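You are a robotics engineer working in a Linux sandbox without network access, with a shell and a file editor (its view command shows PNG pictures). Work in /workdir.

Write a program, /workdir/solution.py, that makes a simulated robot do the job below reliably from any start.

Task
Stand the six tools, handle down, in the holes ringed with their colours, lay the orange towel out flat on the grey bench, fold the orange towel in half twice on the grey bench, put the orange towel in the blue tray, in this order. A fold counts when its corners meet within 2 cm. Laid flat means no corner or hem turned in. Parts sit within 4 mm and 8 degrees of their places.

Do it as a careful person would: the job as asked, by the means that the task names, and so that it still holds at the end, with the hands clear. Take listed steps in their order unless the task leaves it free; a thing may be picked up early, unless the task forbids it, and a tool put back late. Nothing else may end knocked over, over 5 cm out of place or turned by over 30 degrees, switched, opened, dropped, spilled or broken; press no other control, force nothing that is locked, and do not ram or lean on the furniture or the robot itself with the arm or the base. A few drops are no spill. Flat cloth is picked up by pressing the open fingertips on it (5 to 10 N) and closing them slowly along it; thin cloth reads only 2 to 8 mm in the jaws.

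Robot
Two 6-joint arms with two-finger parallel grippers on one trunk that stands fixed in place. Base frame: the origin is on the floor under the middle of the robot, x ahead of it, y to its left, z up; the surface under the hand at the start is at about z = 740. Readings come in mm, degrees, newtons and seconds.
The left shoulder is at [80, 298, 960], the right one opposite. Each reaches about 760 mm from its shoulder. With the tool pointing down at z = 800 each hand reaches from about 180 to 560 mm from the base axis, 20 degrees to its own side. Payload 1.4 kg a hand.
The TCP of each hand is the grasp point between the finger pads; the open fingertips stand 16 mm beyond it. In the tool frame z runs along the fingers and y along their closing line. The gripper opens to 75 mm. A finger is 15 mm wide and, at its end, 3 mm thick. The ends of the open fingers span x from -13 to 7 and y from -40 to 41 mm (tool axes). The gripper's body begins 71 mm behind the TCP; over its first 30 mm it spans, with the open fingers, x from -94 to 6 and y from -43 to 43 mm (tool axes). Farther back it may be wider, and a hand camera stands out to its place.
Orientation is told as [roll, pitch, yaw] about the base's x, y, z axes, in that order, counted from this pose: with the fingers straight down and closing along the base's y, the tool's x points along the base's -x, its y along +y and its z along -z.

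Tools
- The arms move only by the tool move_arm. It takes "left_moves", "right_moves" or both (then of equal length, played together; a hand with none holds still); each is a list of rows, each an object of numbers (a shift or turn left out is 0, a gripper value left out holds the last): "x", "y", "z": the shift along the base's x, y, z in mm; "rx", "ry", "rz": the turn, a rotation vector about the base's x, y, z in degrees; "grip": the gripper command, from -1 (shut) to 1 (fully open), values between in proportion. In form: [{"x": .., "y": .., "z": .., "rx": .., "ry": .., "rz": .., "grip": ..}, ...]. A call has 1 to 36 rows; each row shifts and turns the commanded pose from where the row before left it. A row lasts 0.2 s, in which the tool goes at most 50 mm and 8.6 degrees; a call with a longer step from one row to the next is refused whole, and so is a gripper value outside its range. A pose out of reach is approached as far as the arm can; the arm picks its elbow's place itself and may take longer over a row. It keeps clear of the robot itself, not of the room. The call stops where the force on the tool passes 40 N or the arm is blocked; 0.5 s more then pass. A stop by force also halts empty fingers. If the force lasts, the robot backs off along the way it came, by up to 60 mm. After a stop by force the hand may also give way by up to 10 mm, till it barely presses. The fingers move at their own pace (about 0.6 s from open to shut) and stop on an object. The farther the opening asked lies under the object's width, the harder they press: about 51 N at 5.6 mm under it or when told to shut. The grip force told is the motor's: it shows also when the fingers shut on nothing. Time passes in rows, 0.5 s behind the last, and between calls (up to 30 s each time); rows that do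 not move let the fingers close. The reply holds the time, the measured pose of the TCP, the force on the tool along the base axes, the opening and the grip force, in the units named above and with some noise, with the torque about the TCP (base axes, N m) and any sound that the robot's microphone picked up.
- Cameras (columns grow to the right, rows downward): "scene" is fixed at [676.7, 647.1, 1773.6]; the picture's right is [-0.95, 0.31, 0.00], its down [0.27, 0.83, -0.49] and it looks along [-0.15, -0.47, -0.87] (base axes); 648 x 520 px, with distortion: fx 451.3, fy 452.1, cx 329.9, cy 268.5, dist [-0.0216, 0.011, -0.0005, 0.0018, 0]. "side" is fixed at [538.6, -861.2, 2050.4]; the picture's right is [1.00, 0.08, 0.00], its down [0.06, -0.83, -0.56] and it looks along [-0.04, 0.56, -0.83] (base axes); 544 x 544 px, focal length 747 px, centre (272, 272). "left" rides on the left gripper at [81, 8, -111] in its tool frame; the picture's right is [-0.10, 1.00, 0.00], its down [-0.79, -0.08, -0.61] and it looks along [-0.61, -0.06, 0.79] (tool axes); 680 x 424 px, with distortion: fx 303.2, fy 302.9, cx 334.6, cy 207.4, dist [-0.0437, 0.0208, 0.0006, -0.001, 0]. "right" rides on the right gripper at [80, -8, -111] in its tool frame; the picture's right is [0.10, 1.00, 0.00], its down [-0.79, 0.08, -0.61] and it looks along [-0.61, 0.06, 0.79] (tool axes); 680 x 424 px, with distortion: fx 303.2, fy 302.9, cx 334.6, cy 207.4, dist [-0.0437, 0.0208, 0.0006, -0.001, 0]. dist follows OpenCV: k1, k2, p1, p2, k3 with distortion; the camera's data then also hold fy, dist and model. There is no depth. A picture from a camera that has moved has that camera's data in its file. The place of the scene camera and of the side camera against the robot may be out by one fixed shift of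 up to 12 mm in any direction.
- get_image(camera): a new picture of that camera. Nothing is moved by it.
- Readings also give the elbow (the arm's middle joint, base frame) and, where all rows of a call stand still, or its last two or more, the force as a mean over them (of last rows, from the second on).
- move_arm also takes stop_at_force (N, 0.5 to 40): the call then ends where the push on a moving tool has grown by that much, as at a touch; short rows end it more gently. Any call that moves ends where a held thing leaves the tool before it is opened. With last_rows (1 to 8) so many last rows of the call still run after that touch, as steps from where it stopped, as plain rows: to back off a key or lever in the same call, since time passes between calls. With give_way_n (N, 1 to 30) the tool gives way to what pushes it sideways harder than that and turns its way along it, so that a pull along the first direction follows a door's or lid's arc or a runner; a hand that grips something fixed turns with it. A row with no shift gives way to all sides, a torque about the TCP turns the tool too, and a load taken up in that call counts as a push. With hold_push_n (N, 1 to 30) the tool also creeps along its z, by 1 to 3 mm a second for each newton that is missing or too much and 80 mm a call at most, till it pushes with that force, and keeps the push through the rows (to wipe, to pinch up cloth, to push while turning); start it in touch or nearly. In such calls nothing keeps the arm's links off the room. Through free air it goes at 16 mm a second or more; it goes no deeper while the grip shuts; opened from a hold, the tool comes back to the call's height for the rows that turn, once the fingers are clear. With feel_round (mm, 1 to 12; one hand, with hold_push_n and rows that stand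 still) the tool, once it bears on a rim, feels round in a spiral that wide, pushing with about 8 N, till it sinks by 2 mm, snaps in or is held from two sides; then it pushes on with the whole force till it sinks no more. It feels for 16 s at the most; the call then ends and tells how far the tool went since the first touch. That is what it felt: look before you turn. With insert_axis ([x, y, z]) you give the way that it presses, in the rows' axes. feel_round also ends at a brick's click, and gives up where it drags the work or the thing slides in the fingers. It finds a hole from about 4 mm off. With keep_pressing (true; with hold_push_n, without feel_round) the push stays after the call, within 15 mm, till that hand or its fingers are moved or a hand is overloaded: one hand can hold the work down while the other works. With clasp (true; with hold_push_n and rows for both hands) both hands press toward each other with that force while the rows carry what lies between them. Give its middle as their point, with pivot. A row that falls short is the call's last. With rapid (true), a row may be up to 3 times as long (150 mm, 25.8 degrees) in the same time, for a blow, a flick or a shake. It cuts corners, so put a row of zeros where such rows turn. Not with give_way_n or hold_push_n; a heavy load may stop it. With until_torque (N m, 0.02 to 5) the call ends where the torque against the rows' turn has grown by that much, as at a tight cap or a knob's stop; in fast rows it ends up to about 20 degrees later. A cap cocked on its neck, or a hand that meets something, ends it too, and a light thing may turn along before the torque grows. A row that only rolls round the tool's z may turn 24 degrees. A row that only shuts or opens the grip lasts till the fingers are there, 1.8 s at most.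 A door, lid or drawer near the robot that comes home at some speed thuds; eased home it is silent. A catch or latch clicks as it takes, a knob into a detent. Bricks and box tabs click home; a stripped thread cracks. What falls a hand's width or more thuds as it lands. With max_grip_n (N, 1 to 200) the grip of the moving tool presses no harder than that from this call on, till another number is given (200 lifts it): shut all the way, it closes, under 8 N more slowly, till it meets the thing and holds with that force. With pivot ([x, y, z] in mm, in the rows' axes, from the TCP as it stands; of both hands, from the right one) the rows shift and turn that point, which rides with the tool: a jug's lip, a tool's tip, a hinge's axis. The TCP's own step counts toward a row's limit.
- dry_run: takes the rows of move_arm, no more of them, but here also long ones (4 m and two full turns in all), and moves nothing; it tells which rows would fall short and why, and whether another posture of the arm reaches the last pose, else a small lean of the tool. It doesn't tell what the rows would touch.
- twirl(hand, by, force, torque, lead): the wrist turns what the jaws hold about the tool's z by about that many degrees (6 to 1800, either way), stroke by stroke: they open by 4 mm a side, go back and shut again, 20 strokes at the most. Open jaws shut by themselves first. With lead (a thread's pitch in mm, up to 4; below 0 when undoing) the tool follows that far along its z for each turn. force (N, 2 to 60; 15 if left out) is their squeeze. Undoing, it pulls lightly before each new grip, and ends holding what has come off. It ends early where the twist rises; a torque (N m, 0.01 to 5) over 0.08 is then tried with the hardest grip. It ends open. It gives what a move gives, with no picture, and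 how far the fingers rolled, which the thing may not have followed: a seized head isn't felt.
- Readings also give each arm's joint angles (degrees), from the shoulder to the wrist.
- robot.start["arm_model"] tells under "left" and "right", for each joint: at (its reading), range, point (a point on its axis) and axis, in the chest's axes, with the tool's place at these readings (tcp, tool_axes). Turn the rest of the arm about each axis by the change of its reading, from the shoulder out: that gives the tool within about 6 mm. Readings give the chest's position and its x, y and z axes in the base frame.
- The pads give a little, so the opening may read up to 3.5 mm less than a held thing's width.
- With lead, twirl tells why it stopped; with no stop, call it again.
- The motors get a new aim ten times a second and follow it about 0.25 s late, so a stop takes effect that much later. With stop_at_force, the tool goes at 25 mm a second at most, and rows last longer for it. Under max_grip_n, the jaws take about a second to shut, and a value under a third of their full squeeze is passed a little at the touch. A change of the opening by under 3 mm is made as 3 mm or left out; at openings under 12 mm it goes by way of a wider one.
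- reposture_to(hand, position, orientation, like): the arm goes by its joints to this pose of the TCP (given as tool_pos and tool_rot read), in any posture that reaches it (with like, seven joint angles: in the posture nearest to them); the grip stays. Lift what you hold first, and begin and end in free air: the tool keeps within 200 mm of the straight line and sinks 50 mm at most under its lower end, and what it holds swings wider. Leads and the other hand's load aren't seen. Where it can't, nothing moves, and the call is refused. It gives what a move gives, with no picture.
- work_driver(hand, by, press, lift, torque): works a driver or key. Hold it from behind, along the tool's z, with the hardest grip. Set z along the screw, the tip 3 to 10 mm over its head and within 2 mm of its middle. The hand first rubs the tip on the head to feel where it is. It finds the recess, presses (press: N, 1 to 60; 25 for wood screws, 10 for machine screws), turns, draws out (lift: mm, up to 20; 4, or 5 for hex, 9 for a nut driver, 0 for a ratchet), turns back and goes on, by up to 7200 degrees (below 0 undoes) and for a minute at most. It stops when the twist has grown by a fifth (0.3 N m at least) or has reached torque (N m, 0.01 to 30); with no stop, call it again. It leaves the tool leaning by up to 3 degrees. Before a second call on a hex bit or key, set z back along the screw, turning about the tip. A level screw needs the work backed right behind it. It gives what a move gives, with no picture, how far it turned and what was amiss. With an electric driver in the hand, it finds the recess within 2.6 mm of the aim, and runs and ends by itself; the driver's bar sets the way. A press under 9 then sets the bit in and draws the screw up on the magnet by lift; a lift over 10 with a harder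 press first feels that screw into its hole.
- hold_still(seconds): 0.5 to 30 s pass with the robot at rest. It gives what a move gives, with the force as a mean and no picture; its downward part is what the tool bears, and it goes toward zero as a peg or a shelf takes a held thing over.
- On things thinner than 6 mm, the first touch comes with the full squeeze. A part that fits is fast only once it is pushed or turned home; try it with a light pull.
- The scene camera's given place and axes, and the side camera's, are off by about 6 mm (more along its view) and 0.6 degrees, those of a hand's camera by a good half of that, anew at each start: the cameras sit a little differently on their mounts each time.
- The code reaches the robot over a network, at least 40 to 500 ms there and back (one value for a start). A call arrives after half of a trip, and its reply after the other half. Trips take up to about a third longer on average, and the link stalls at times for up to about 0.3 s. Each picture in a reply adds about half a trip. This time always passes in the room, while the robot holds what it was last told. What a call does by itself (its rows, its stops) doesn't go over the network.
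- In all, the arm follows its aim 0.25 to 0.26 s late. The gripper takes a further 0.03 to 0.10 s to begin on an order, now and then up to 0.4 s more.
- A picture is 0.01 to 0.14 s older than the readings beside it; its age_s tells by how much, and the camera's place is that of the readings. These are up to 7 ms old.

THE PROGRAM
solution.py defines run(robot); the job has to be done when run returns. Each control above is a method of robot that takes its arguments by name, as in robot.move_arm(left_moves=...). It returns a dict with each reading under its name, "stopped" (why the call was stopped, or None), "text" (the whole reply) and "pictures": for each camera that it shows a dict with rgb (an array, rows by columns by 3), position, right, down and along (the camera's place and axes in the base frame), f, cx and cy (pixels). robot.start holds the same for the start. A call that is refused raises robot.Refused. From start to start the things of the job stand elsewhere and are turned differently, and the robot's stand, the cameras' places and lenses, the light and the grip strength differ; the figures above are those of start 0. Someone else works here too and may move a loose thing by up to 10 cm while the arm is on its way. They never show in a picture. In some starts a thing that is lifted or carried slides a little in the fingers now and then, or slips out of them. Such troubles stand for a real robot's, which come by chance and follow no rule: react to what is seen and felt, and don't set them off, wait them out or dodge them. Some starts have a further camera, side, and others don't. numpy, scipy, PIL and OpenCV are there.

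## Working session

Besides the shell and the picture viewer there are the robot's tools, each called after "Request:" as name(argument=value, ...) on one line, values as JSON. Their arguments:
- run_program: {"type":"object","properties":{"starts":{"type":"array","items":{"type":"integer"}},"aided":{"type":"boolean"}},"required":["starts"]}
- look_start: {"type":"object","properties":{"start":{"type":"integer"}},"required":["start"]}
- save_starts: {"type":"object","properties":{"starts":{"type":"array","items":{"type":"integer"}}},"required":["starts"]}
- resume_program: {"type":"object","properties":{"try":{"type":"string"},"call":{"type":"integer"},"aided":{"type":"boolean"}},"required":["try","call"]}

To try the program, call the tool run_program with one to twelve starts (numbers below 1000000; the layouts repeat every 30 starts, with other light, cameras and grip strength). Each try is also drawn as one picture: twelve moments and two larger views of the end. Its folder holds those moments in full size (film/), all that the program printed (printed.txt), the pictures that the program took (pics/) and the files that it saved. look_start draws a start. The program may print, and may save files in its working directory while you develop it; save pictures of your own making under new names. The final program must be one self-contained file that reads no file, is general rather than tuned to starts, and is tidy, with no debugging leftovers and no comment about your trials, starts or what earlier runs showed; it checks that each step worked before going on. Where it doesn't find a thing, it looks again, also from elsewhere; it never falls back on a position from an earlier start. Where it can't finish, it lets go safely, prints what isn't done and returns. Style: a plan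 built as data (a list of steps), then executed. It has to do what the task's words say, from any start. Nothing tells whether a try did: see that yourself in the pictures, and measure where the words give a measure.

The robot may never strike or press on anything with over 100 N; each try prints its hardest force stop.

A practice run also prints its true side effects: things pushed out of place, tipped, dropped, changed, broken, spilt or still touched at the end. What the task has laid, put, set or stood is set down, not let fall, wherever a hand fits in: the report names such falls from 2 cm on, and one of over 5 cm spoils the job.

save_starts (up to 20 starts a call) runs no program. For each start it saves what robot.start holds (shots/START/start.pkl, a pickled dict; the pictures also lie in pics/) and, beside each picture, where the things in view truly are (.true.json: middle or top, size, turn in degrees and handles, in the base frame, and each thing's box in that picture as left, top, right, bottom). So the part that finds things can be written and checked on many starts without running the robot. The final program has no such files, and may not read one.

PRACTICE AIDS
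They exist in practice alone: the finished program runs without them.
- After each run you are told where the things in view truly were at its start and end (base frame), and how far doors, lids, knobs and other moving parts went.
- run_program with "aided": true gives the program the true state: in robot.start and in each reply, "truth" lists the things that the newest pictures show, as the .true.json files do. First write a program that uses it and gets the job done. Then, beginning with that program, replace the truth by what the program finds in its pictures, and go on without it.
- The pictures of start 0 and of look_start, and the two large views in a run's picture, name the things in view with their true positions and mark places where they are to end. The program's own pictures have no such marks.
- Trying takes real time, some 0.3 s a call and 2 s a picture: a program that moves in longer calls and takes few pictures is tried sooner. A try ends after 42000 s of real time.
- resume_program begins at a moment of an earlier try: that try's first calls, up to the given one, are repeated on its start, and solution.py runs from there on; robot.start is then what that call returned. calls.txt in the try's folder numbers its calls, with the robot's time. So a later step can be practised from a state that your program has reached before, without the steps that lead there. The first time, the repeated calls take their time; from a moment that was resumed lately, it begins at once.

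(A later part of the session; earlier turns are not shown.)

```bash
cd /workdir/dev; cat src/74_flatten.py
```

```text
# ---------------------------------------------------------------- laying the towel flat
# Hung by one corner, the towel shows the opposite one; held by both and trailed, it shows the other two.
# Held by a hem and trailed, it lays the opposite hem out clean. Places are given against the workplace.

EDGE_INSET = TIP_DEPTH / np.sqrt(2)
# Throws: how far out and how high the hands are, row by row. They swing the hanging towel out and drop it, so that its end cannot tuck under.
THROW_END = (168, 490), (202, 497), (278, 500), (320, 500), (318, 495), (280, 460), (247, 396), (220, 325), (197, 290)
THROW_FLAPS = (330, 290), (283, 275), (243, 252), (208, 220), (173, 187), (138, 155), (100, 120)
THROW_NEAR = (298, 422), (290, 431), (216, 427), (138, 434), (135, 435), (188, 371), (209, 297), (216, 236), (222, 213)
THROW_FAR = (180, 420), (235, 426), (320, 432), (375, 430), (375, 420), (345, 385), (310, 315), (275, 245), (230, 195), (195, 170)
TIME_LIMIT = 5400.0  # s, after which the towel is left as it is
HEM_SPAN = 250.0  # between hands that hold a short hem taut by its corners


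def find_towel(scene, views):
    """The towel's footprint in the views or, failing that, as the hands see it from other places."""
    for xy in ((450, -250), (600, -50), (450, 250), (300, 60), (450, -480), None):
        footprint = towel_footprint(views)
        if footprint.box() is not None:
            return footprint
        if xy:
            arm = scene.rig.left if xy[1] > 0 else scene.rig.right
            withdraw(scene.rig)
            views = [look(scene, arm.name)] if look_at(scene.rig, arm, at_height(xy, BENCH), 430) else []
    raise Failure('it is nowhere to be seen')


def pick_up(scene, footprint):
    """Takes the towel by a tip or, if it lies folded or tips have not served, by its upper layer; returns the hand that has it."""
    rig, middle = scene.rig, at_height(footprint.cells.mean(0), BENCH)
    ends = [footprint.end_toward(a) for a in range(0, 360, 45)] + footprint.tips()
    within = [Tip(end.point + 50 * along(end.inward), end.inward, SHAPELESS) for end in ends]
    scene.pickups += 1
    layered = scene.open_side is not None or scene.pickups % 4 == 0 or footprint.is_packet()
    toward, scene.open_side = 0.5 * layered * along(-45) if scene.open_side is None else 1.5 * along(scene.open_side), None
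    for tips in [ends] * (not layered) + [within, [Tip(middle, a, SHAPELESS) for a in range(0, 360, 90)]]:
        options = [(tip_pose(scene, arm, tip)[0] + 400 * tip.flaw - 0.6 * length(tip.point - middle) + 60 * (arm is rig.left)
                    - (tip.point - middle) @ toward, arm, tip) for tip in tips for arm in (rig.right, rig.left)]
        _, arm, tip = min(options, key=lambda option: option[0])
        try:
            take_tip(scene, arm, tip)
            return arm
        except Failure as failure:
            LOG('TROUBLE', failure, CORNERS())
            put_down(scene, [arm])
            travel(scene, {arm: rest_pose(arm)})
    raise Failure('neither hand gets hold of the towel')


def throw(scene, ways, rows):
    """Plays a throw; ways turns its rows into the hands' ways."""
    draw(scene, ways(rows[:1]), speed=110, rest=6)
    LOG('  hang', *[arm.width for arm in scene.rig.arms.values()], CORNERS())
    t = _STATE['t']
    draw(scene, ways(rows[1:]), speed=None)
    LOG('  thrown', _STATE['t'] - t, len(rows), *[tips_of(arm.pose) - at_height(scene.workplace, BENCH) for arm in ways(rows)], CORNERS())


def side_by_side(scene, y, gap, inward, rows):
    """Both hands' ways through these distances and heights; the cloth runs from the right hand in the inward heading, and mirrored from the left."""
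    return {arm: [((x, y + arm.side * gap / 2, height), -inward * arm.side) for x, height in rows] for arm in scene.rig.arms.values()}


def stretch(scene):
    """Lifts the towel with both hands and draws them apart until it is taut; returns how far apart they are then."""
    def span():
        return length(tips_of(scene.rig.left.pose) - tips_of(scene.rig.right.pose))

    draw(scene, side_by_side(scene, -25, np.clip(span(), 215, 380), 90, [(200, 200), (270, 300)]), rest=0)
    for gap in (285, 380, 470):
        if gap > span() + 30:
            draw(scene, side_by_side(scene, -25, gap, 90, [(270, 300)]), speed=70, rest=2)
            LOG('  stretch', gap, span(), *[x for arm in scene.rig.arms.values() for x in (arm.width, arm.force)], CORNERS())
            if span() < gap - 18:
                break
    return span()


def trail(scene, arm):
    """Lets the towel hang from one hand and trails it on the bench; returns its end or, if that hung short, its cleanest tip."""
    other, inward = scene.rig.other(arm), -40 * arm.side

    def ways(rows):
        return {arm: [(np.array([25, 170 * arm.side, height]) + out * along(inward), inward) for out, height in rows]}

    travel(scene, {other: rest_pose(other)}, rest=0)
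    draw(scene, ways([(230, 250), (THROW_END[0][0], 440)]), speed=150, rest=0)
    throw(scene, ways, THROW_END)
    draw(scene, ways([(0, 190)]))
    views = overview(scene, [other])
    DUMP('trail', views)
    footprint, hand = towel_footprint(views), at_height(tips_of(arm.pose), BENCH)
    tips = [footprint.end_toward(inward)]
    LOG('  trail', tips_of(arm.pose), *tips[0], length(tips[0].point - hand), CORNERS())
    if length(tips[0].point - hand) < 300:
        tips += [tip for tip in footprint.tips() if length(tip.point - hand) > 130 and tip_pose(scene, other, tip)[0] < 120]
    return min(tips, key=lambda tip: 700 * tip.flaw - length(tip.point - hand))


def take_diagonal(scene, footprint):
    """Takes the towel by a tip, and then by its end, hand over hand, until they hold opposite corners; returns how far apart these are."""
    arm = pick_up(scene, footprint)
    for _ in range(4):
        other = scene.rig.other(arm)
        take_tip(scene, other, trail(scene, arm))
        span = stretch(scene)
        if span > 385:
            return span
        let_go(scene, {arm: [np.array([0, -10 * arm.side, 0]), np.array([0, 50 * arm.side, 50])]}, 50)
        arm = other
    raise Failure('the towel does not hang out')


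def trade_corner(scene, span):
    """Trails the towel by its diagonal; the hand that is farther from the free corner then takes that one, which puts a short hem between the hands."""
    rig, middle = scene.rig, at_height((scene.workplace[0] + 240, 0), BENCH)
    throw(scene, partial(side_by_side, scene, -25, span - 8, 90), THROW_FLAPS)
    draw(scene, side_by_side(scene, -scene.workplace[1], span - 15, 90, [(25, 75)]), speed=110, rest=3)
    views = [look(scene, name) for name in [*SIDES, *rig.fixed]]
    DUMP('tips', views)
    footprint = towel_footprint(views)
    tips = [tip for tip in footprint.tips() if length(tip.point - middle) < 170] + [footprint.end_toward(0, middle)]
    tip = min(tips, key=lambda tip: 400 * tip.flaw - tip.point[0])
    arm = max(rig.arms.values(), key=lambda arm: length(tips_of(arm.pose) - tip.point))
    LOG('  flaps', arm.name, [(t.point[:2].astype(int).tolist(), round(float(t.flaw), 2)) for t in tips], CORNERS())
    put_down(scene, [arm])
    take_tip(scene, arm, tip)


def near_hem(scene, footprint):
    """The left and the right tip of a short hem that lies toward the robot and in reach, or None."""
    rig, found = scene.rig, []
    tips = [tip for tip in footprint.tips() if tip.flaw < 0.4] + [footprint.end_toward(a) for a in (135, -135)]
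    for left in tips:
        for right in tips:
            span, run = length(left.point - right.point), heading(right.point - left.point)
            angles = wrap(np.array([left.inward - run, run + 180 - right.inward]))
            if 235 < span < 325 and abs(wrap(run + 90)) < 40 and abs(angles - 45).max() < 40:
                cost = max(tip_pose(scene, rig.left, left)[0], tip_pose(scene, rig.right, right)[0])
                LOG('  hem', left.point, right.point, span, angles, left.flaw, right.flaw, cost, footprint.area)
                found += [(left.flaw + right.flaw + (abs(span - 292) + abs(angles - 45).sum()) / 100, left, right)] * bool(cost < 150)
    return min(found, key=lambda hem: hem[0])[1:] if found and footprint.area > 0.55 * TOWEL_LENGTH * TOWEL_WIDTH else None


def lay_near(scene, inward):
    """Throws the towel toward the robot by the held hem, so that the other hem lies clean and near."""
    ways = partial(side_by_side, scene, -25, HEM_SPAN, inward)
    draw(scene, ways([(230, 200), (THROW_NEAR[0][0], 380)]), rest=0)
    throw(scene, ways, THROW_NEAR)
    draw(scene, ways([(335, 190), (335, 35)]))
    LOG('  AWAY', 2, scene.workplace, CORNERS())
    let_go(scene, dict.fromkeys(scene.rig.arms.values(), [8 * UP, 110 * UP]), 50)


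def lay_far(scene):
    """Throws the towel out by the held hem, and draws it flat toward the robot."""
    ways = partial(side_by_side, scene, -4, HEM_SPAN, 20)
    draw(scene, ways([(171, 200), (THROW_FAR[0][0], 380)]), rest=0)
    throw(scene, ways, THROW_FAR)
    draw(scene, side_by_side(scene, -4, HEM_SPAN, 45, [(EDGE_INSET + 55, 45), (EDGE_INSET, 10)]), speed=90, rest=2)
    LOG('  TOWARD', 3, scene.workplace, CORNERS())
    let_go(scene, {arm: [np.array([-3, 3 * arm.side, 6]), np.array([-12, 12 * arm.side, 70])] for arm in scene.rig.arms.values()}, 40)


def smooth(scene):
    """Strokes that end of the spread towel outward which is farther from where it should lie."""
    rig, corners = scene.rig, scene.towel
    shifts = rectangle(scene.workplace + [TOWEL_LENGTH / 2 - 2, 0], 0, (TOWEL_LENGTH / 2 + 8, TOWEL_WIDTH / 2 + 2)) - corners
    shifts[:, 0] = [min(shifts[0, 0], -3), min(shifts[1, 0], -3), max(shifts[2, 0], 3), max(shifts[3, 0], 3)]
    strokes = {}
    for arm, k in zip((rig.left, rig.right), max(([0, 1], [3, 2]), key=lambda end: length(shifts[end]).max())):
        inward, across = unit(corners[3 - k] - corners[k]), unit(corners[k ^ 1] - corners[k])
        points, shift = corners[k] + 35 * across + np.outer(np.arange(40, 200, 5), inward), shifts[k] * min(1, 65 / length(shifts[k]))
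        point = points[(length(points + shift - arm_base(arm.side)[:2]) < SLIDE_REACH).argmax()]
        ends = [at_height(p, BENCH + LAYER) for p in (point, point + shift)]
        R = free_pose(scene, arm, max(ends, key=lambda p: length(p - arm_base(arm.side))), hand_axes(heading(ends[0] - arm_base(arm.side)) - 35 * arm.side), 0)[1]
        strokes[arm] = [(p, R) for p in ends]
    LOG('  SMOOTH', 'near' if k == 1 else 'far', *[x[0][:2] for s in strokes.values() for x in s], CORNERS())
    slide(scene, strokes)


def lies_flat(scene, views):
    """Whether the towel lies flat, and on the workplace."""
    return lies_as(FLAT, scene, views) and length(scene.towel[:2].mean(0) - scene.workplace) < 35 and abs(frame_yaw(scene.towel)) < 6


def lay_flat(scene):
    """Spreads the towel out on the workplace, whatever state it is in.

    A spread towel is smoothed and a near hem is thrown out; if that does not do, the towel is turned end for end, and at last taken up anew."""
    arms, hems, strokes = list(scene.rig.arms.values()), 0, 0
    while scene.rig.time < TIME_LIMIT:
        views = make_room(scene)
        if lies_flat(scene, views):
            scene.open_side = None
            return
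        LOG('UNFLAT', REPORT())
        footprint = find_towel(scene, views)
        strokes = strokes + 1 if strokes < 4 and lies_as(SPREAD, scene, views) and length(scene.towel[:2].mean(0) - scene.workplace) < 90 else 0
        scene.tray_touched = True
        try:
            if strokes:
                smooth(scene)
                continue
            hem = near_hem(scene, footprint) if hems < 7 else None
            hems = hems + 1 if hem else 0
            if not hem:
                trade_corner(scene, take_diagonal(scene, footprint))
                lay_near(scene, 160)
            elif all([take_tip(scene, arm, tip) for arm, tip in zip(arms, hem)]) and hems % 4:
                lay_far(scene)
            else:
                lay_near(scene, 20)
        except TROUBLES as failure:
            print('Taking the towel up again: %s.' % failure)
            LOG('TROUBLE', failure, CORNERS(), '' if isinstance(failure, Failure) else traceback.format_exc())
            put_down(scene, arms)
    raise Failure('it does not come to lie flat')
```

```bash
cd /workdir/dev; cat src/70_cloth.py
```

```text
# ---------------------------------------------------------------- handling cloth

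# A tip is pinched along its middle line, with the outer finger on the bench beside it.
TIP_OPENING, TIP_DEPTH = 60.0, 47.0
SLIDE_REACH = 612.0


def rub(rig, grips, opening, widths, force):
    """Presses the fingertips down while they go through these widths; from the opening to the last width, each hand goes from its first pose to its second."""
    aims = {}
    for arm, grip in grips.items():
        track = [arm.joints_for(raised(pose_between(*grip, (w - opening) / (widths[-1] - opening)), 1)) for w in np.append(widths[0], widths)]
        aims[arm] = [a + arm.lean_for(q, -(force + 0.3 * (k % 2)) * UP) for k, (a, q) in enumerate(zip(arm.aims(track), track))]
    return rig.play(aims, dict.fromkeys(grips, [None, None, *widths[1:]]), rest=3)


def pinch(rig, grips, opening, force=4.0):
    """Presses the open fingertips on the cloth, closes them slowly along it, and tells whether they hold some.

    grips gives each arm's poses in touch with the bench, as it begins to close and as it ends."""
    poses = {arm: pose for arm, (pose, _) in grips.items()}
    rig.move({arm: [raised(pose, 24)] for arm, pose in poses.items()}, speed=110, openings=dict.fromkeys(grips, opening), rest=2)
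    rig.settle({arm: raised(pose, 24) for arm, pose in poses.items()}, 1.6, 16 * UP, (1, 1, 0.3), tries=3)
    rig.move({arm: [raised(pose, 3)] for arm, pose in poses.items()}, speed=45, rest=1)
    LOG('  low', *[x for arm, pose in poses.items() for x in (tips_of(arm.pose) - tips_of(pose), arm.force)])
    for _ in range(3):
        if rub(rig, grips, opening, np.append(np.linspace(min(max(arm.width for arm in grips), opening), 13, 9), 0), force):
            break
    LOG('  shut', *[x for arm, (_, pose) in grips.items() for x in (tips_of(arm.pose) - tips_of(pose), arm.force, arm.width)], CORNERS())
    return all(map(is_holding, grips))


def slide(scene, strokes, force=1.5):
    """Presses the shut fingertips lightly on the cloth and slides them; strokes lists each hand's points, with the axes that it should have there."""
    rig, stages = scene.rig, []
    poses = {arm: tips_at(*strokes[arm][0]) if arm in strokes else arm.pose for arm in rig.arms.values()}
    for places in zip(*strokes.values()):
        poses = free_poses(scene, dict(zip(strokes, places)), poses)
        stages.append({arm: poses[arm] for arm in strokes})
    LOG('   stages', {arm.name[0]: ' '.join('%d/%d/%d/%d' % (yaw_of(p[1]), np.degrees(np.arccos(np.clip(-p[1][2, 2], -1, 1))), arm.slack(p), scene.room(arm, p, 0, s.get(rig.other(arm)))) for s in stages for p in [s[arm]]) for arm in strokes})
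    first, last = stages[0], stages[-1]
    travel(scene, {arm: raised(pose, 32) for arm, pose in first.items()}, dict.fromkeys(first, 0), rest=2)
    rig.settle({arm: raised(pose, 24) for arm, pose in first.items()}, 3.0, 16 * UP, (1, 1, 0.3), tries=2)
    rig.move({arm: [raised(pose, -2)] for arm, pose in first.items()}, speed=45, rest=3, push=-force * UP)
    LOG('  pressed', force, *[x for arm, pose in first.items() for x in (arm.name[0], tips_of(arm.pose) - tips_of(pose), arm.force)], CORNERS())
    offsets = {arm: tips_of(arm.pose) - tips_of(pose) for arm, pose in first.items()}
    leads = dict.fromkeys(first, np.zeros(3))
    for stage in stages[1:] + [last] * 5:
        rig.move({arm: [(p + offsets[arm] + leads[arm], R)] for arm, (p, R) in stage.items()}, speed=45, rest=2, push=-force * UP)
        misses = {arm: at_height(tips_of(pose) + offsets[arm] - tips_of(arm.pose), 0) for arm, pose in stage.items()}
        LOG('  slid', *[x for arm in stage for x in (arm.name[0], 'miss', tips_of(stage[arm]) + offsets[arm] - tips_of(arm.pose), arm.force)], CORNERS())
        if stage is last:
            misses = {arm: miss for arm, miss in misses.items() if miss @ unit(strokes[arm][-1][0] - strokes[arm][-2][0]) > 3}
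        if not misses:
            break
        leads.update({arm: leads[arm] + miss * min(1.2 if stage is last else 0.7, 9 / length(miss)) for arm, miss in misses.items()})
    rig.move({arm: [raised(arm.pose, 45)] for arm in first}, speed=80, rest=0)


def check_holding(arms):
    for arm in arms:
        if not is_holding(arm):
            raise Failure('the towel is not in the %s hand' % arm.name)


def carry_cloth(scene, ways, speed=130.0, rest=1):
    done = carry(scene, ways, speed, rest)
    check_holding(ways)
    if not done:
        raise Failure('the arms were stopped: %s' % scene.rig.stopped)


def draw(scene, ways, speed=130.0, rest=1):
    """Takes held tips through points, each given against the workplace with the heading in which the cloth runs from the hand."""
    origin = at_height(scene.workplace, BENCH)
    carry_cloth(scene, {arm: [(origin + point, rz(inward) @ scene.holds[arm]) for point, inward in way] for arm, way in ways.items()}, speed, rest)


def let_go(scene, ways, opening):
    """Opens the hands while they take their first step, and moves them on; ways lists each hand's shifts from where it is."""
    rig = scene.rig
    poses = {arm: arm.pose for arm in ways}
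    rig.move({arm: [shifted(poses[arm], way[0])] for arm, way in ways.items()}, speed=60, openings=dict.fromkeys(ways, opening), rest=3)
    carry(scene, {arm: [(tips_of(poses[arm]) + shift, poses[arm][1]) for shift in way[1:]] for arm, way in ways.items()}, speed=90, rest=0)


def tip_pose(scene, arm, tip):
    """The cost and pose for pinching a tip, best with the hand's front toward its own side of the cloth, and never across the tray's wall."""
    point = tip.point + (TIP_DEPTH - TIP_OPENING / 2) * along(tip.inward) + floor_under(scene, tip.point) * UP
    swerves = [swerve for swerve in (*range(-50, 51, 10), *range(130, 231, 10))
               if scene.tray.gap(point + np.outer(np.linspace(-36, 36, 9), along(tip.inward + swerve))).min() > 14]
    options = [(abs(wrap(swerve, 180)) + 30 * (swerve > 90) + 0.4 * abs(lean), tips_at(point, hand_axes(tip.inward + 90 * arm.side + swerve, lean)))
               for swerve in swerves for lean in (0, 8, 16, 22, 28, 33, 38, 43, -8, -16)]
    return cheapest(scene, arm, options, TIP_OPENING, scene.rig.other(arm).pose, (0, 70))


def floor_under(scene, point):
    """The height above the bench of what lies under a point."""
    on_board = (abs(scene.board.to_local(point)[:2]) < BOARD_HALF).all()
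    return BOARD_TOP if on_board else TRAY_FLOOR * (abs(scene.tray.to_local(point)[:2]) < TRAY_HALF).all()


def reach_tip(scene, arm, tip):
    cost, pose = tip_pose(scene, arm, tip)
    if cost > 160:
        raise Failure('the %s hand cannot get at the towel' % arm.name)
    return pose


def sight_tip(scene, arm, tip):
    """Takes the open hand over a tip, and returns the tip as the hand sees it from there."""
    first = tip
    for _ in range(3):
        travel(scene, {arm: raised(reach_tip(scene, arm, tip), 70)}, {arm: TIP_OPENING}, rest=4)
        if tip.flaw == SHAPELESS:
            break
        view = look(scene, arm.name)
        DUMP('tip', [view])
        footprint, sought = towel_footprint([view]), tip
        tip = footprint.tip_near(sought.point, 35) or footprint.end_toward(first.inward + 180, first.point, 0.6)
        LOG('  tip', arm.name, *sought, 'seen', *tip, CORNERS())
        if length(tip.point - sought.point) < 40:
            break
    return tip


def take_tip(scene, arm, tip):
    """Pinches a tip, harder if the first pinch misses, and lifts it a little; tells whether it was a clean corner."""
    for force in (2.5 if tip.flaw == SHAPELESS else 4.0, 8.0):
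        tip = sight_tip(scene, arm, tip)
        pose = reach_tip(scene, arm, tip)
        if length(turn_of(pose[1] @ arm.pose[1].T)) > 25:
            travel(scene, {arm: raised(pose, 70)}, rest=0)
        if pinch(scene.rig, {arm: (pose, shifted(pose, 8 * along(tip.inward)))}, TIP_OPENING, force):
            carry(scene, {arm: [(tips_of(pose) + 45 * UP + 20 * along(tip.inward), pose[1])]})
            if is_holding(arm):
                break
        LOG('TROUBLE missed', CORNERS())
    check_holding([arm])
    scene.holds[arm] = hand_axes(90 * arm.side + wrap(yaw_of(pose[1]) - tip.inward + 90, 180))
    return tip.flaw < 0.3 and arm.width < 5.6


def put_down(scene, arms):
    """Lets go of the cloth that these hands hold; if it is lifted, it is first lowered onto the free bench or, failing that, where it is."""
    rig, arms = scene.rig, [arm for arm in arms if is_holding(arm)]
    if not arms:
        return
    both = all(map(is_holding, rig.arms.values()))
    ways = {}
    for arm in arms:
        tips = tips_of(arm.pose)
        place = at_height(scene.workplace + [np.clip(tips[0] - scene.workplace[0], 40 if both else 150, 260), 135 * arm.side * both], BENCH + 30)
        ways[arm] = [(at_height(place, max(tips[2], BENCH + 90)), arm.pose[1]), (place, hand_axes(yaw_of(arm.pose[1])))]
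    try:
        if max(tips_of(arm.pose)[2] for arm in arms) > BENCH + 35:
            if not both:
                travel(scene, {rig.other(arms[0]): rest_pose(rig.other(arms[0]))}, rest=0)
            carry(scene, ways, speed=110)
        let_go(scene, dict.fromkeys(arms, [8 * UP, 110 * UP]), 45)
    except Failure as failure:
        LOG('TROUBLE put down', failure)
        drops = {arm: next((drop for drop in range(5, 500, 5) if scene.room(arm, raised(arm.pose, -drop), 45) < 20), 5) - 5 for arm in arms}
        rig.move({arm: [raised(arm.pose, -drop)] for arm, drop in drops.items()}, speed=80)
        rig.grip(arms, [45] * 3)
```

```bash
cd /workdir/dev; cat src/76_fold.py src/90_plan.py
```

```text
# ---------------------------------------------------------------- folding the towel
# A state of the towel: its height at the near, right, far and left side, the bounds of its length (along x) and width,
# how far a corner may be missing, the area that creases may cover, and the corners at which folded corners have to meet.

State = namedtuple('State', 'heights least most lack creases meeting')
SPREAD = State((LAYER,) * 4, (345, 270), (430, 315), 20, np.inf, ())
FLAT = State((LAYER,) * 4, (398, 285), (430, 312), 14, 400, ())
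HALVED = State((16, 12, 12, 12), (188, 275), (225, 328), 24, np.inf, (2, 3))
TURNED = State((12, 12, 12, 16), (275, 188), (328, 225), 24, np.inf, (1, 2))
QUARTERED = State((24, 22, 22, 26), (132, 178), (172, 230), 34, np.inf, (2,))
CORNERS_MEET = 20.0
# The gap that is taken, against the time: narrow while there is time to fold anew, and at last any.
PATIENCE = (1000, 4200, 4800), (19.0, CORNERS_MEET, 60)
HEM_BULGE = {2: 2.8, 4: 1.5}  # how much wider the gap looks between so many layers
PEER_DISTANCE = 178.0

HEM_INSET = 21.0
HOVER = 60.0  # the height from which a hand looks at its corner
# A fold: the state before it; how far the hands lean and roll for the pinch, how deep and hard they take the hem and how far they go along with it;
# how high they draw the hem, the length that is laid over, how far they roll to lay it down and how far they may part;
# and where each hand ends, ahead and to the left of the place on the far hem that matches its grip.
Fold = namedtuple('Fold', 'state lean opening depth force follow lift radius roll stretch ends release')
# The first fold lays its upper layer a little to the left, which the thickness of the second takes back.
FIRST_FOLD = Fold(FLAT, 8.0, 54.0, 42.0, 4.0, 0.0, 250.0, 168.0, 0.0, 25.0, {'left': (-38, 16, 0), 'right': (-47, 11, 0)}, ((12, 6), (52, 8), (58, 80)))
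SECOND_FOLD = Fold(TURNED, 21.0, 62.0, 53.0, 8.0, 28.0, 116.0, 111.0, 15.0, 8.0, {'left': (-39, 1, 0), 'right': (-41, -1, 0)}, ((22, 0), (26, 14), (62, 14), (66, 80)))
OWN_CORNERS = {'left': (0, 3), 'right': (1, 2)}  # the near and the far one


def peer(scene, arm, target, direction, yaw):
    """A close view of a target along a direction, with the hand's heading as near to yaw as it can be."""
    other, options = scene.rig.other(arm), []
    for swerve in range(-180, 180, 15):
        R = swing_onto(-UP, direction) @ hand_axes(yaw + swerve, -17)
        options.append((0.5 * abs(swerve), (target - PEER_DISTANCE * direction - R @ arm.mount()[0], R)))
    cost, pose = cheapest(scene, arm, options, FULL_OPENING, rest_pose(other))
    LOG('   peer', arm.name, target, direction, yaw, cost, yaw_of(pose[1]), arm.slack(pose), scene.room(arm, pose, FULL_OPENING))
    if cost > 150:
        return None
    travel(scene, {arm: pose, other: rest_pose(other)}, {arm: FULL_OPENING}, rest=4)
    return look(scene, arm.name, (target[:2] - 90, target[:2] + 90))


def around_corner(view, corner, z):
    """A fine plan of a corner's surroundings, and the cells in which the view shows the towel at this level."""
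    plan = Plan(corner[:2] - 75, corner[:2] + 75, 0.5)
    cloth = (plan.lay(view, view.towel.astype(np.float32), z) > 0.5) & (length(plan.xy - corner[:2]) < 75)
    if cloth.sum() < 2000:
        raise Failure('its corner is not in view')
    return plan, cloth


def outmost(plan, mask, outward):
    out = plan.xy[mask] @ along(outward)[:2]
    return plan.xy[mask][out > out.max() - 1].mean(0)


def layer_corners(view, corner, outward, top):
    """Seen from above, the corner of the uppermost layer, which ends where the shading steps, and the ends of what stands out under it."""
    plan, stack = around_corner(view, corner, top)
    shading = plan.lay(view, np.log(view.rgb[..., :2].astype(np.float32).sum(2) + 10), top)
    fine, coarse = (np.dstack(np.gradient(cv2.GaussianBlur(shading, (0, 0), s), plan.cell)) for s in (1.6, 5.6))
    steps = length(fine - coarse)
    even = steps < max(3.5 * np.median(steps[stack]), 0.008)
    upper = largest_patch(cv2.morphologyEx((stack & even).astype(np.uint8), cv2.MORPH_OPEN, disc(12)) > 0)
    return [outmost(plan, upper, outward) + 5.3 * along(outward)[:2]] + [outmost(plan, stack, outward + swerve) for swerve in (-28, 0, 28)]


def corner_gap(scene, arm, corner, outward, floor, layers):
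    """How far the corners that lie stacked at one corner of the towel are apart; the lowest of four is looked for from the side."""
    top = floor + LAYER * layers + 1
    above = peer(scene, arm, at_height(corner, top), -UP, outward + 180)
    if above is None:
        return np.inf
    points = layer_corners(above, corner, outward, top)
    beside = layers > 2 and peer(scene, arm, at_height(points[2], (floor + top) / 2), unit(along(outward + 135) - 0.6 * UP), outward + 135)
    DUMP('peer', ([above, beside or None], corner, outward, floor, top, (), np.array(STACK())))
    if beside:
        points.append(outmost(*around_corner(beside, points[2], floor - 2), outward - 22))
    LOG('  PEER', _STATE['n'], arm.name, floor, layers, cdist(points, points).max(), ((np.array(points[1:]) - points[0]) @ rz(outward + 45)[:2, :2]).round().tolist(), STACK())
    if beside and length(points[4] - points[2]) < 3.5:
        return np.inf  # an upper layer hangs down before it
    if beside and floor == BENCH:
        scene.overshoot = np.clip(5 + (points[0] - points[4]) @ along(outward + 45)[:2], -14, 14)
    return cdist(points, points).max() - HEM_BULGE[layers]


def will_do(scene, where, gap):
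    """Notes the gap between the corners, and tells whether to go on with it."""
    scene.gaps[where] = gap
    return min(gap, 59) < np.interp(scene.rig.time, *PATIENCE)


def lies_as(state, scene, views):
    """Whether the towel lies as a full, smooth rectangle of this state's size; notes its corners."""
    footprint = towel_footprint(views, BENCH + np.mean(state.heights) / 2)
    box = footprint.box()
    if box is None:
        return False
    scene.towel, seen, share = fit_towel(views, box, state.heights, 0.08)
    sizes = sizes_of(scene.towel).reshape(2, 2)[:, ::-1]
    lack, creased = footprint.lack_at(scene.towel), footprint.creased_within(scene.towel, 0)
    LOG('  slab', scene.towel.astype(int).tolist(), sizes.ravel().round(), share, 'lack', lack, 'creased', creased, CORNERS())
    return (sizes > state.least).all() and (sizes < state.most).all() and share > 0.68 and lack.max() < state.lack and creased < state.creases


def lies_folded(state, scene, views):
    """Whether the towel lies in this state, with its corners meeting."""
    if not lies_as(state, scene, views) or floor_under(scene, at_height(scene.towel.mean(0), BENCH)):
        return False
    gaps = [corner_gap(scene, scene.rig.left if k in OWN_CORNERS['left'] else scene.rig.right, scene.towel[k], frame_yaw(scene.towel) + 135 + 90 * k,
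                       BENCH, 4 // len(state.meeting)) for k in state.meeting]
    LOG('  GAPS', np.array(gaps), STACK())
    return will_do(scene, 'in the first fold' if state is HALVED else 'in the second fold', max(gaps))


def sight_corner(view, state, corners, k):
    """One of the towel's corners, refitted to the rims close by it."""
    uv = rim_of(view, view.towel, view.tray)
    close = length(view.on_level(uv, BENCH + LAYER)[:, :2] - corners[k]) < 80
    fitted, seen, share = fit_slab([(view, uv[close])], corners, state.heights, 1.0)
    LOG('  corner', view.name, k, fitted[k], fitted[k] - corners[k], seen, share)
    return at_height(fitted[k] if min(seen[k], seen[k - 1]) > 20 else corners[k], BENCH)


def sight_towel(scene, arm, state, k):
    """One of the towel's corners and the heading of its sides, as the hand above that corner sees them."""
    view = look(scene, arm.name)
    DUMP('hover', [view])
    corners, seen, share = fit_towel([view], scene.towel, state.heights, 0.15)
    LOG('  sight', arm.name, (corners - scene.towel).round().tolist(), seen, share)
    if share < 0.55 or min(seen[k], seen[k - 1]) < 30 or length(corners - scene.towel).min() > 22:
        raise Failure('the towel has moved')
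    return sight_corner(view, state, corners, k), frame_yaw(corners)


def check_grips(scene, grips, opening):
    for arm, pose in grips.items():
        if arm.slack(pose) < 0 or scene.room(arm, pose, opening) < 3:
            raise Failure('the %s hand cannot get at the towel' % arm.name)


def hem_axes(fold, arm, ahead, roll=0.0):
    return turn(roll * along(ahead + 90)) @ hand_axes(ahead - 90 * arm.side, fold.lean)


def take_hem(scene, fold):
    """Pinches the near hem by its corners; returns the heading across it, and how far from its side of the towel each hand has it."""
    arms, ahead = scene.rig.arms.values(), heading(scene.towel[1] - scene.towel[0]) + 90

    def grips_at(corners):
        grips = {arm: tips_at(corner + rz(ahead) @ [fold.depth - fold.opening / 2, -arm.side * HEM_INSET, 0], hem_axes(fold, arm, ahead, -3)) for arm, corner in corners.items()}
        check_grips(scene, grips, fold.opening)
        return grips

    grips = grips_at({arm: at_height(scene.towel[OWN_CORNERS[arm.name][0]], BENCH) for arm in arms})
    travel(scene, {arm: raised(grip, HOVER) for arm, grip in grips.items()}, dict.fromkeys(arms, fold.opening), rest=4)
    corners = {arm: sight_towel(scene, arm, fold.state, OWN_CORNERS[arm.name][0])[0] for arm in arms}
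    if fold.state is FLAT: ORDER()
    pinch(scene.rig, {arm: (pose, shifted(pose, fold.follow * along(ahead))) for arm, pose in grips_at(corners).items()}, fold.opening, fold.force)
    check_holding(arms)
    LOG('  held', *[x for arm in arms for x in ((tips_of(arm.pose) - corners[arm]) @ rz(ahead), arm.width)], STACK())
    return ahead, {arm: (tips_of(arm.pose) - corners[arm]) @ along(ahead + 90) for arm in arms}


def sight_hem(scene, fold, arm, middle, ahead):
    """The last strip of what lies on the bench ahead of the hands, as this hand sees it; None if its hem does not lie clean."""
    view = look(scene, arm.name)
    DUMP('apex', [view])
    footprint, width = towel_footprint([view]), sizes_of(scene.towel)[2]
    forth, across = ((footprint.cells - middle[:2]) @ rz(ahead)[:2, :2]).T
    if (abs(across) < width / 2).sum() < 500:
        return None
    strip = rectangle(middle + (np.percentile(forth[abs(across) < width / 2], 99) - 45) * along(ahead), ahead, (45, width / 2))
    corners, seen, share = fit_towel([view], strip, fold.state.heights, 0.12)
    lack = footprint.lack_at(corners[2:])
    LOG('  apex', arm.name, arm.width, corners[2:].round().tolist(), (corners - strip)[2:].round().tolist(), seen, share, 'lack', lack, CORNERS())
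    return corners if seen[2] > 60 and lack.max() < 6 + fold.state.lack else None


def fold_over(scene, fold):
    """Lifts the near hem, which draws the far one into reach, and lays it onto that one, each hand by the sight of its own corner."""
    rig, arms = scene.rig, scene.rig.arms.values()
    ahead, insets = take_hem(scene, fold)
    scene.trim, scene.overshoot, scene.open_side = scene.trim - 0.4 * scene.overshoot, 0.0, -45
    LOG('  trim', scene.trim)
    trim = np.clip(scene.trim, -10, 10) * (fold is SECOND_FOLD)
    held = {arm: at_height(tips_of(arm.pose), BENCH) for arm in arms}
    middle, gap = sum(held.values()) / 2, length(held[rig.left] - held[rig.right])

    def carry_hem(points, way, speed):
        carry_cloth(scene, {arm: [(point + s * along(ahead) + z * UP, hem_axes(fold, arm, ahead, roll)) for s, z, roll in way] for arm, point in points.items()}, speed, rest=4)

    def ends_for(corners):
        ends = {arm: corner + rz(ahead) @ np.add(fold.ends[arm.name], (trim, insets[arm], 0)) for arm, corner in corners.items()}
        ends[rig.left] -= max(length(ends[rig.left] - ends[rig.right]) - gap - fold.stretch, 0) * along(ahead + 90)
        return ends

    back = np.clip(scene.workplace[0] + 12 - middle[0], -70, 10)
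    carry_hem({arm: point + 3 * arm.side * along(ahead + 90) for arm, point in held.items()}, [(0, 60, 0), (back, fold.lift, 0), (back, fold.radius, 0)], 110)
    strips = [strip for arm in arms for strip in [sight_hem(scene, fold, arm, middle, ahead)] if strip is not None]
    if not strips:
        raise Failure('the far hem does not lie clean')
    strip = np.mean(strips, 0)
    ahead = heading(strip[3] - strip[2]) - 90
    carry_hem(ends_for({arm: at_height(strip[OWN_CORNERS[arm.name][1]], BENCH) for arm in arms}), [(-0.84 * fold.radius, 1.02 * fold.radius, 0), (-45, HOVER, fold.roll)], 90)
    views = [look(scene, arm.name) for arm in arms]
    DUMP('near', views)
    ends = ends_for({arm: sight_corner(view, fold.state, strip, OWN_CORNERS[arm.name][1]) for arm, view in zip(arms, views)})
    carry_hem(ends, [(0, 10 + fold.state.heights[2], fold.roll)], 60)
    LOG('  before', *[x for arm in ends for x in (tips_of(arm.pose) - ends[arm], arm.width)], STACK())
    rig.settle({arm: tips_at(end + (10 + fold.state.heights[2]) * UP, arm.pose[1]) for arm, end in ends.items()}, 2.0, 16 * UP, (1, 1, 0.3), tries=3)
    LOG('  down', *[x for arm in ends for x in (ends[arm][:2], (tips_of(arm.pose) - ends[arm]), arm.width)], 'gap', gap, length(ends[rig.left] - ends[rig.right]), STACK())
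    let_go(scene, dict.fromkeys(arms, [s * along(ahead) + z * UP for s, z in fold.release]), 50)


def lies_halved(scene, views):
    return lies_as(TURNED, scene, views) or lies_folded(HALVED, scene, views)


def turning_left(scene):
    """The turn and the shift that bring the halved towel lengthwise onto the workplace."""
    corners, sizes = scene.towel, sizes_of(scene.towel)
    angle = wrap(-frame_yaw(corners) + 90 * (sizes[0] > sizes[1]) + 45, 180) - 45
    return angle, scene.workplace + [TOWEL_WIDTH / 2 + 12, 0] - corners.mean(0)


def lies_turned(scene, views):
    if not lies_as(TURNED, scene, views):
        return False
    angle, shift = turning_left(scene)
    return abs(angle) < 10 and -30 < shift[0] < 20 and abs(shift[1]) < 30


def turn_towel(scene):
    """Slides the halved towel round by two fingertips until it lies lengthwise."""
    angle, shift = turning_left(scene)
    middle, radius = at_height(scene.towel.mean(0), BENCH + 2 * LAYER), 120.0
    start, angle = 33 - angle, 1.05 * angle
    LOG('  TURN', angle, shift, start, STACK())
    slide(scene, {arm: [(middle + s * at_height(shift, 0) + arm.side * (radius + s * abs(angle) / 30) * along(start + s * angle), hand_axes(start + s * angle - 85))
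                        for s in np.linspace(0, 1, 2 + int(abs(angle) / 18))] for arm in scene.rig.arms.values()})


# ---------------------------------------------------------------- putting the towel in the tray
# The folded towel is carried by the corner at which its own four corners lie, so that these cannot part.

Hold = namedtuple('Hold', 'across opening depth follow side run')
HANG_HEIGHT = 272.0
HOLD = Hold(90.0, 64.0, 56.0, 27.0, 30.0, 20.0)
# The way by which it is laid down: the distance from where the hand ends, the height, and the hand's roll.
LANDING = (190, HANG_HEIGHT, 12), (180, 200, 12), (120, 150, 12), (50, 80, 15), (10, 35, 20), (0, 14, 20)


def packet_axes(inward, lean, roll):
    """The right hand's axes across the folded towel's corner, rolled so that the outer finger stands lower."""
    return turn(-roll * along(inward + 90)) @ hand_axes(inward - 90, lean)


def packet_grip(scene, corner, inward):
    """The least lean with which the right hand reaches the folded towel's corner, and its poses as it begins to close and as it ends."""
    arm, point = scene.rig.right, corner + rz(inward) @ [HOLD.depth - HOLD.opening / 2, HOLD.side, 0]
    for lean in (6, 12, 18, 24, 30):
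        grip = (tips_at(point + HOLD.opening / 2 * np.sin(np.radians(14)) * UP, packet_axes(inward, lean, 14)),
                tips_at(point + HOLD.follow * along(inward), packet_axes(inward, lean, 30)))
        if min(map(arm.slack, grip)) > 6:
            break
    check_grips(scene, {arm: raised(grip[0], 4)}, HOLD.opening)
    return lean, grip


def take_packet(scene):
    """Pinches the folded towel by its open corner, with the outer finger on the bench, and lifts it until it hangs; returns the hand's lean."""
    rig, arm = scene.rig, scene.rig.right
    _, grip = packet_grip(scene, at_height(scene.towel[2], BENCH), frame_yaw(scene.towel) + HOLD.across)
    travel(scene, {arm: raised(grip[0], 80), rig.left: rest_pose(rig.left)}, {arm: HOLD.opening}, rest=4)
    corner, yaw = sight_towel(scene, arm, QUARTERED, 2)
    inward = yaw + HOLD.across
    lean, grip = packet_grip(scene, corner, inward)
    pinch(rig, {arm: grip}, HOLD.opening, 9.0)
    check_holding([arm])
    tips = tips_of(arm.pose)
    LOG('  HELD', arm.width, lean, (tips - corner) @ rz(inward), ((STACK() - tips) @ rz(inward)).round().tolist())
    carry_cloth(scene, {arm: [(tips + s * along(inward + HOLD.run) + z * UP, packet_axes(inward, lean, 12)) for s, z in ((10, 60), (60, 150), (110, HANG_HEIGHT))]}, speed=100, rest=2)
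    LOG('  HUNG', arm.width, ((STACK() - tips_of(arm.pose)) @ rz(inward)).round().tolist())
    return lean


def lay_packet(scene, frame, lean, way, rest):
    """Takes the hanging towel along a part of the way by which it comes to lie lengthwise about the origin of a frame."""
    grip = np.array([-94, -75, TRAY_FLOOR]) + rz(HOLD.across - 90) @ [HOLD.depth - HOLD.opening / 2 + HOLD.follow - 6, HOLD.side, 0]
    arm, end, inward = scene.rig.right, frame[0] + frame[1] @ grip, heading(frame[1][:, 0]) + HOLD.across - 90
    carry_cloth(scene, {arm: [(end + s * along(inward + HOLD.run) + z * UP, packet_axes(inward, lean, roll)) for s, z, roll in way]}, speed=100, rest=rest)
    LOG('  IN', arm.width, (tips_of(arm.pose) - end) @ rz(inward), ((STACK() - end) @ rz(inward)).round().tolist())
    return inward


def put_in_tray(scene):
    """Lays the folded towel into the tray, which is looked at anew while the towel hangs over it."""
    rig = scene.rig
    lean = take_packet(scene)
    lay_packet(scene, scene.tray.pose, lean, LANDING[:1], 4)
    views = [look(scene, name) for name in ['right', *rig.fixed]]
    DUMP('lifted', views)
    fit_tray(scene, views)
    scene.tray_touched, scene.open_side = True, scene.tray.yaw - 135
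    inward = lay_packet(scene, scene.tray.pose, lean, LANDING, 2)
    let_go(scene, {rig.right: [s * along(inward) + z * UP for s, z in ((-10, 10), (-50, 22), (-56, 90))]}, 50)


def lies_in_tray(scene, views):
    """Whether the towel lies within the tray's walls and has kept its shape, as seen from above."""
    find_tray(scene, views[1:3])
    look_at(scene.rig, scene.rig.right, scene.tray.pose[0], 400)
    views = [look(scene, 'right')]
    DUMP('intray', views)
    fit_tray(scene, views)
    footprint = towel_footprint(views, BENCH + 22)
    box = footprint.box()
    if box is None:
        return False
    beyond, sizes = np.percentile(outside_sides(scene.tray.corners, footprint.cells).max(1), 99.5), np.sort(sizes_of(box)[:2])
    LOG('  in tray', footprint.area, sizes, footprint.area / sizes.prod(), beyond, scene.tray.to_local(at_height(box.mean(0), BENCH)), frame_yaw(box) - scene.tray.yaw, scene.tray.pose[0], scene.tray.yaw, CORNERS())
    if beyond > 2 or (sizes < QUARTERED.least).any() or (sizes > np.add(QUARTERED.most, 12)).any() or footprint.area < 0.78 * sizes.prod():
        return False
    return will_do(scene, 'in the tray', corner_gap(scene, scene.rig.right, box[1], frame_yaw(box) - 135, BENCH + TRAY_FLOOR, 4))


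# ---------------------------------------------------------------- the plan
# A step's check, if it has one, tells from fresh views of the bench whether its result holds.

Step = namedtuple('Step', 'name action check tries')


def build_plan(scene):
    """First the tools that lie next to the stand, while it leaves the wrist room, and each half from the middle outward; then the towel."""
    colours = sorted(COLOURS, key=lambda colour: (3, 4, 5, 2, 1, 0).index(scene.board.notches[colour]))
    return [Step('stand the %s tool in its hole' % colour, partial(stand_tool, colour=colour), None, 1) for colour in colours] + [
        Step('lay the towel flat', lay_flat, lies_flat, 16),
        Step('fold the towel in half', partial(fold_over, fold=FIRST_FOLD), lies_halved, 16),
        Step('turn the towel lengthwise', turn_towel, lies_turned, 32),
        Step('fold the towel in half again', partial(fold_over, fold=SECOND_FOLD), partial(lies_folded, QUARTERED), 14),
        Step('put the towel in the tray', put_in_tray, lies_in_tray, 9),
        Step('put the tray back', return_tray, None, 2),
        Step('see that all tools stand', check_tools, None, 2)]


def attempt(name, action, *arguments):
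    """The result of an action, True if it has none, or False if it fails."""
    try:
        result = action(*arguments)
    except TROUBLES as trouble:
        print('Could not %s: %s.' % (name, trouble))
        LOG('TROUBLE', trouble, CORNERS(), '' if isinstance(trouble, Failure) else traceback.format_exc())
        return False
    return True if result is None else result


def inspect(scene):
    """Frees both hands and returns fresh views of the bench."""
    arms = list(scene.rig.arms.values())
    put_down(scene, arms)
    views = overview(scene, arms)
    DUMP('after', views)
    if fit_tray(scene, views[1:3]):
        scene.book_tray()
    return views


def execute(scene, plan):
    """Works through the plan, going back as far as a failed step has undone earlier ones; returns the steps left undone."""
    used, k, missed = dict.fromkeys(plan, 0), 0, 0
    while k < len(plan) and used[plan[k]] < plan[k].tries:
        step = plan[k]
        used[step] += 1
        LOG('STEP', step.name)
        worked = attempt(step.name, step.action, scene)
        if not step.check:
            k += worked
            CHECKPOINT(step.name, scene)
            continue
        views = attempt('look at the bench', inspect, scene)
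        if not views:
            withdraw(scene.rig)
            views = attempt('look at the bench', inspect, scene)
        if not views:
            break
        if worked and attempt('check the towel', step.check, scene, views):
            LOG('DONE', step.name, REPORT(), STACK())
            CHECKPOINT(step.name, scene)
            k, missed = k + 1, 0
        else:
            LOG('NOT DONE', step.name, REPORT(), STACK())
            CHECKPOINT('not ' + step.name, scene)
            if scene.rig.time > TIME_LIMIT:
                break
            missed += 1
            while plan[k - 1].check and not (missed < 4 and attempt('check the towel', plan[k - 1].check, scene, views)):
                k -= 1
    return plan[k:]


def run(robot):
    robot = Spy(robot); VAR.update(MAIN_VAR)
    scene = Scene(robot)
    if attempt('find the tools', survey, scene):
        CHECKPOINT('surveyed', scene)
        undone = [step.name for step in execute(scene, build_plan(scene))]
        if undone and scene.tray:
            attempt('put the tray back', return_tray, scene)
        undone = undone or ['make the corners meet ' + where for where, gap in scene.gaps.items() if gap > CORNERS_MEET]
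    else:
        undone = ['the whole job']
    attempt('take the hands clear', withdraw, scene.rig)
    LOG('LEFT', undone, REPORT())
    print('Not done: %s.' % '; '.join(undone) if undone else 'All done.')
```

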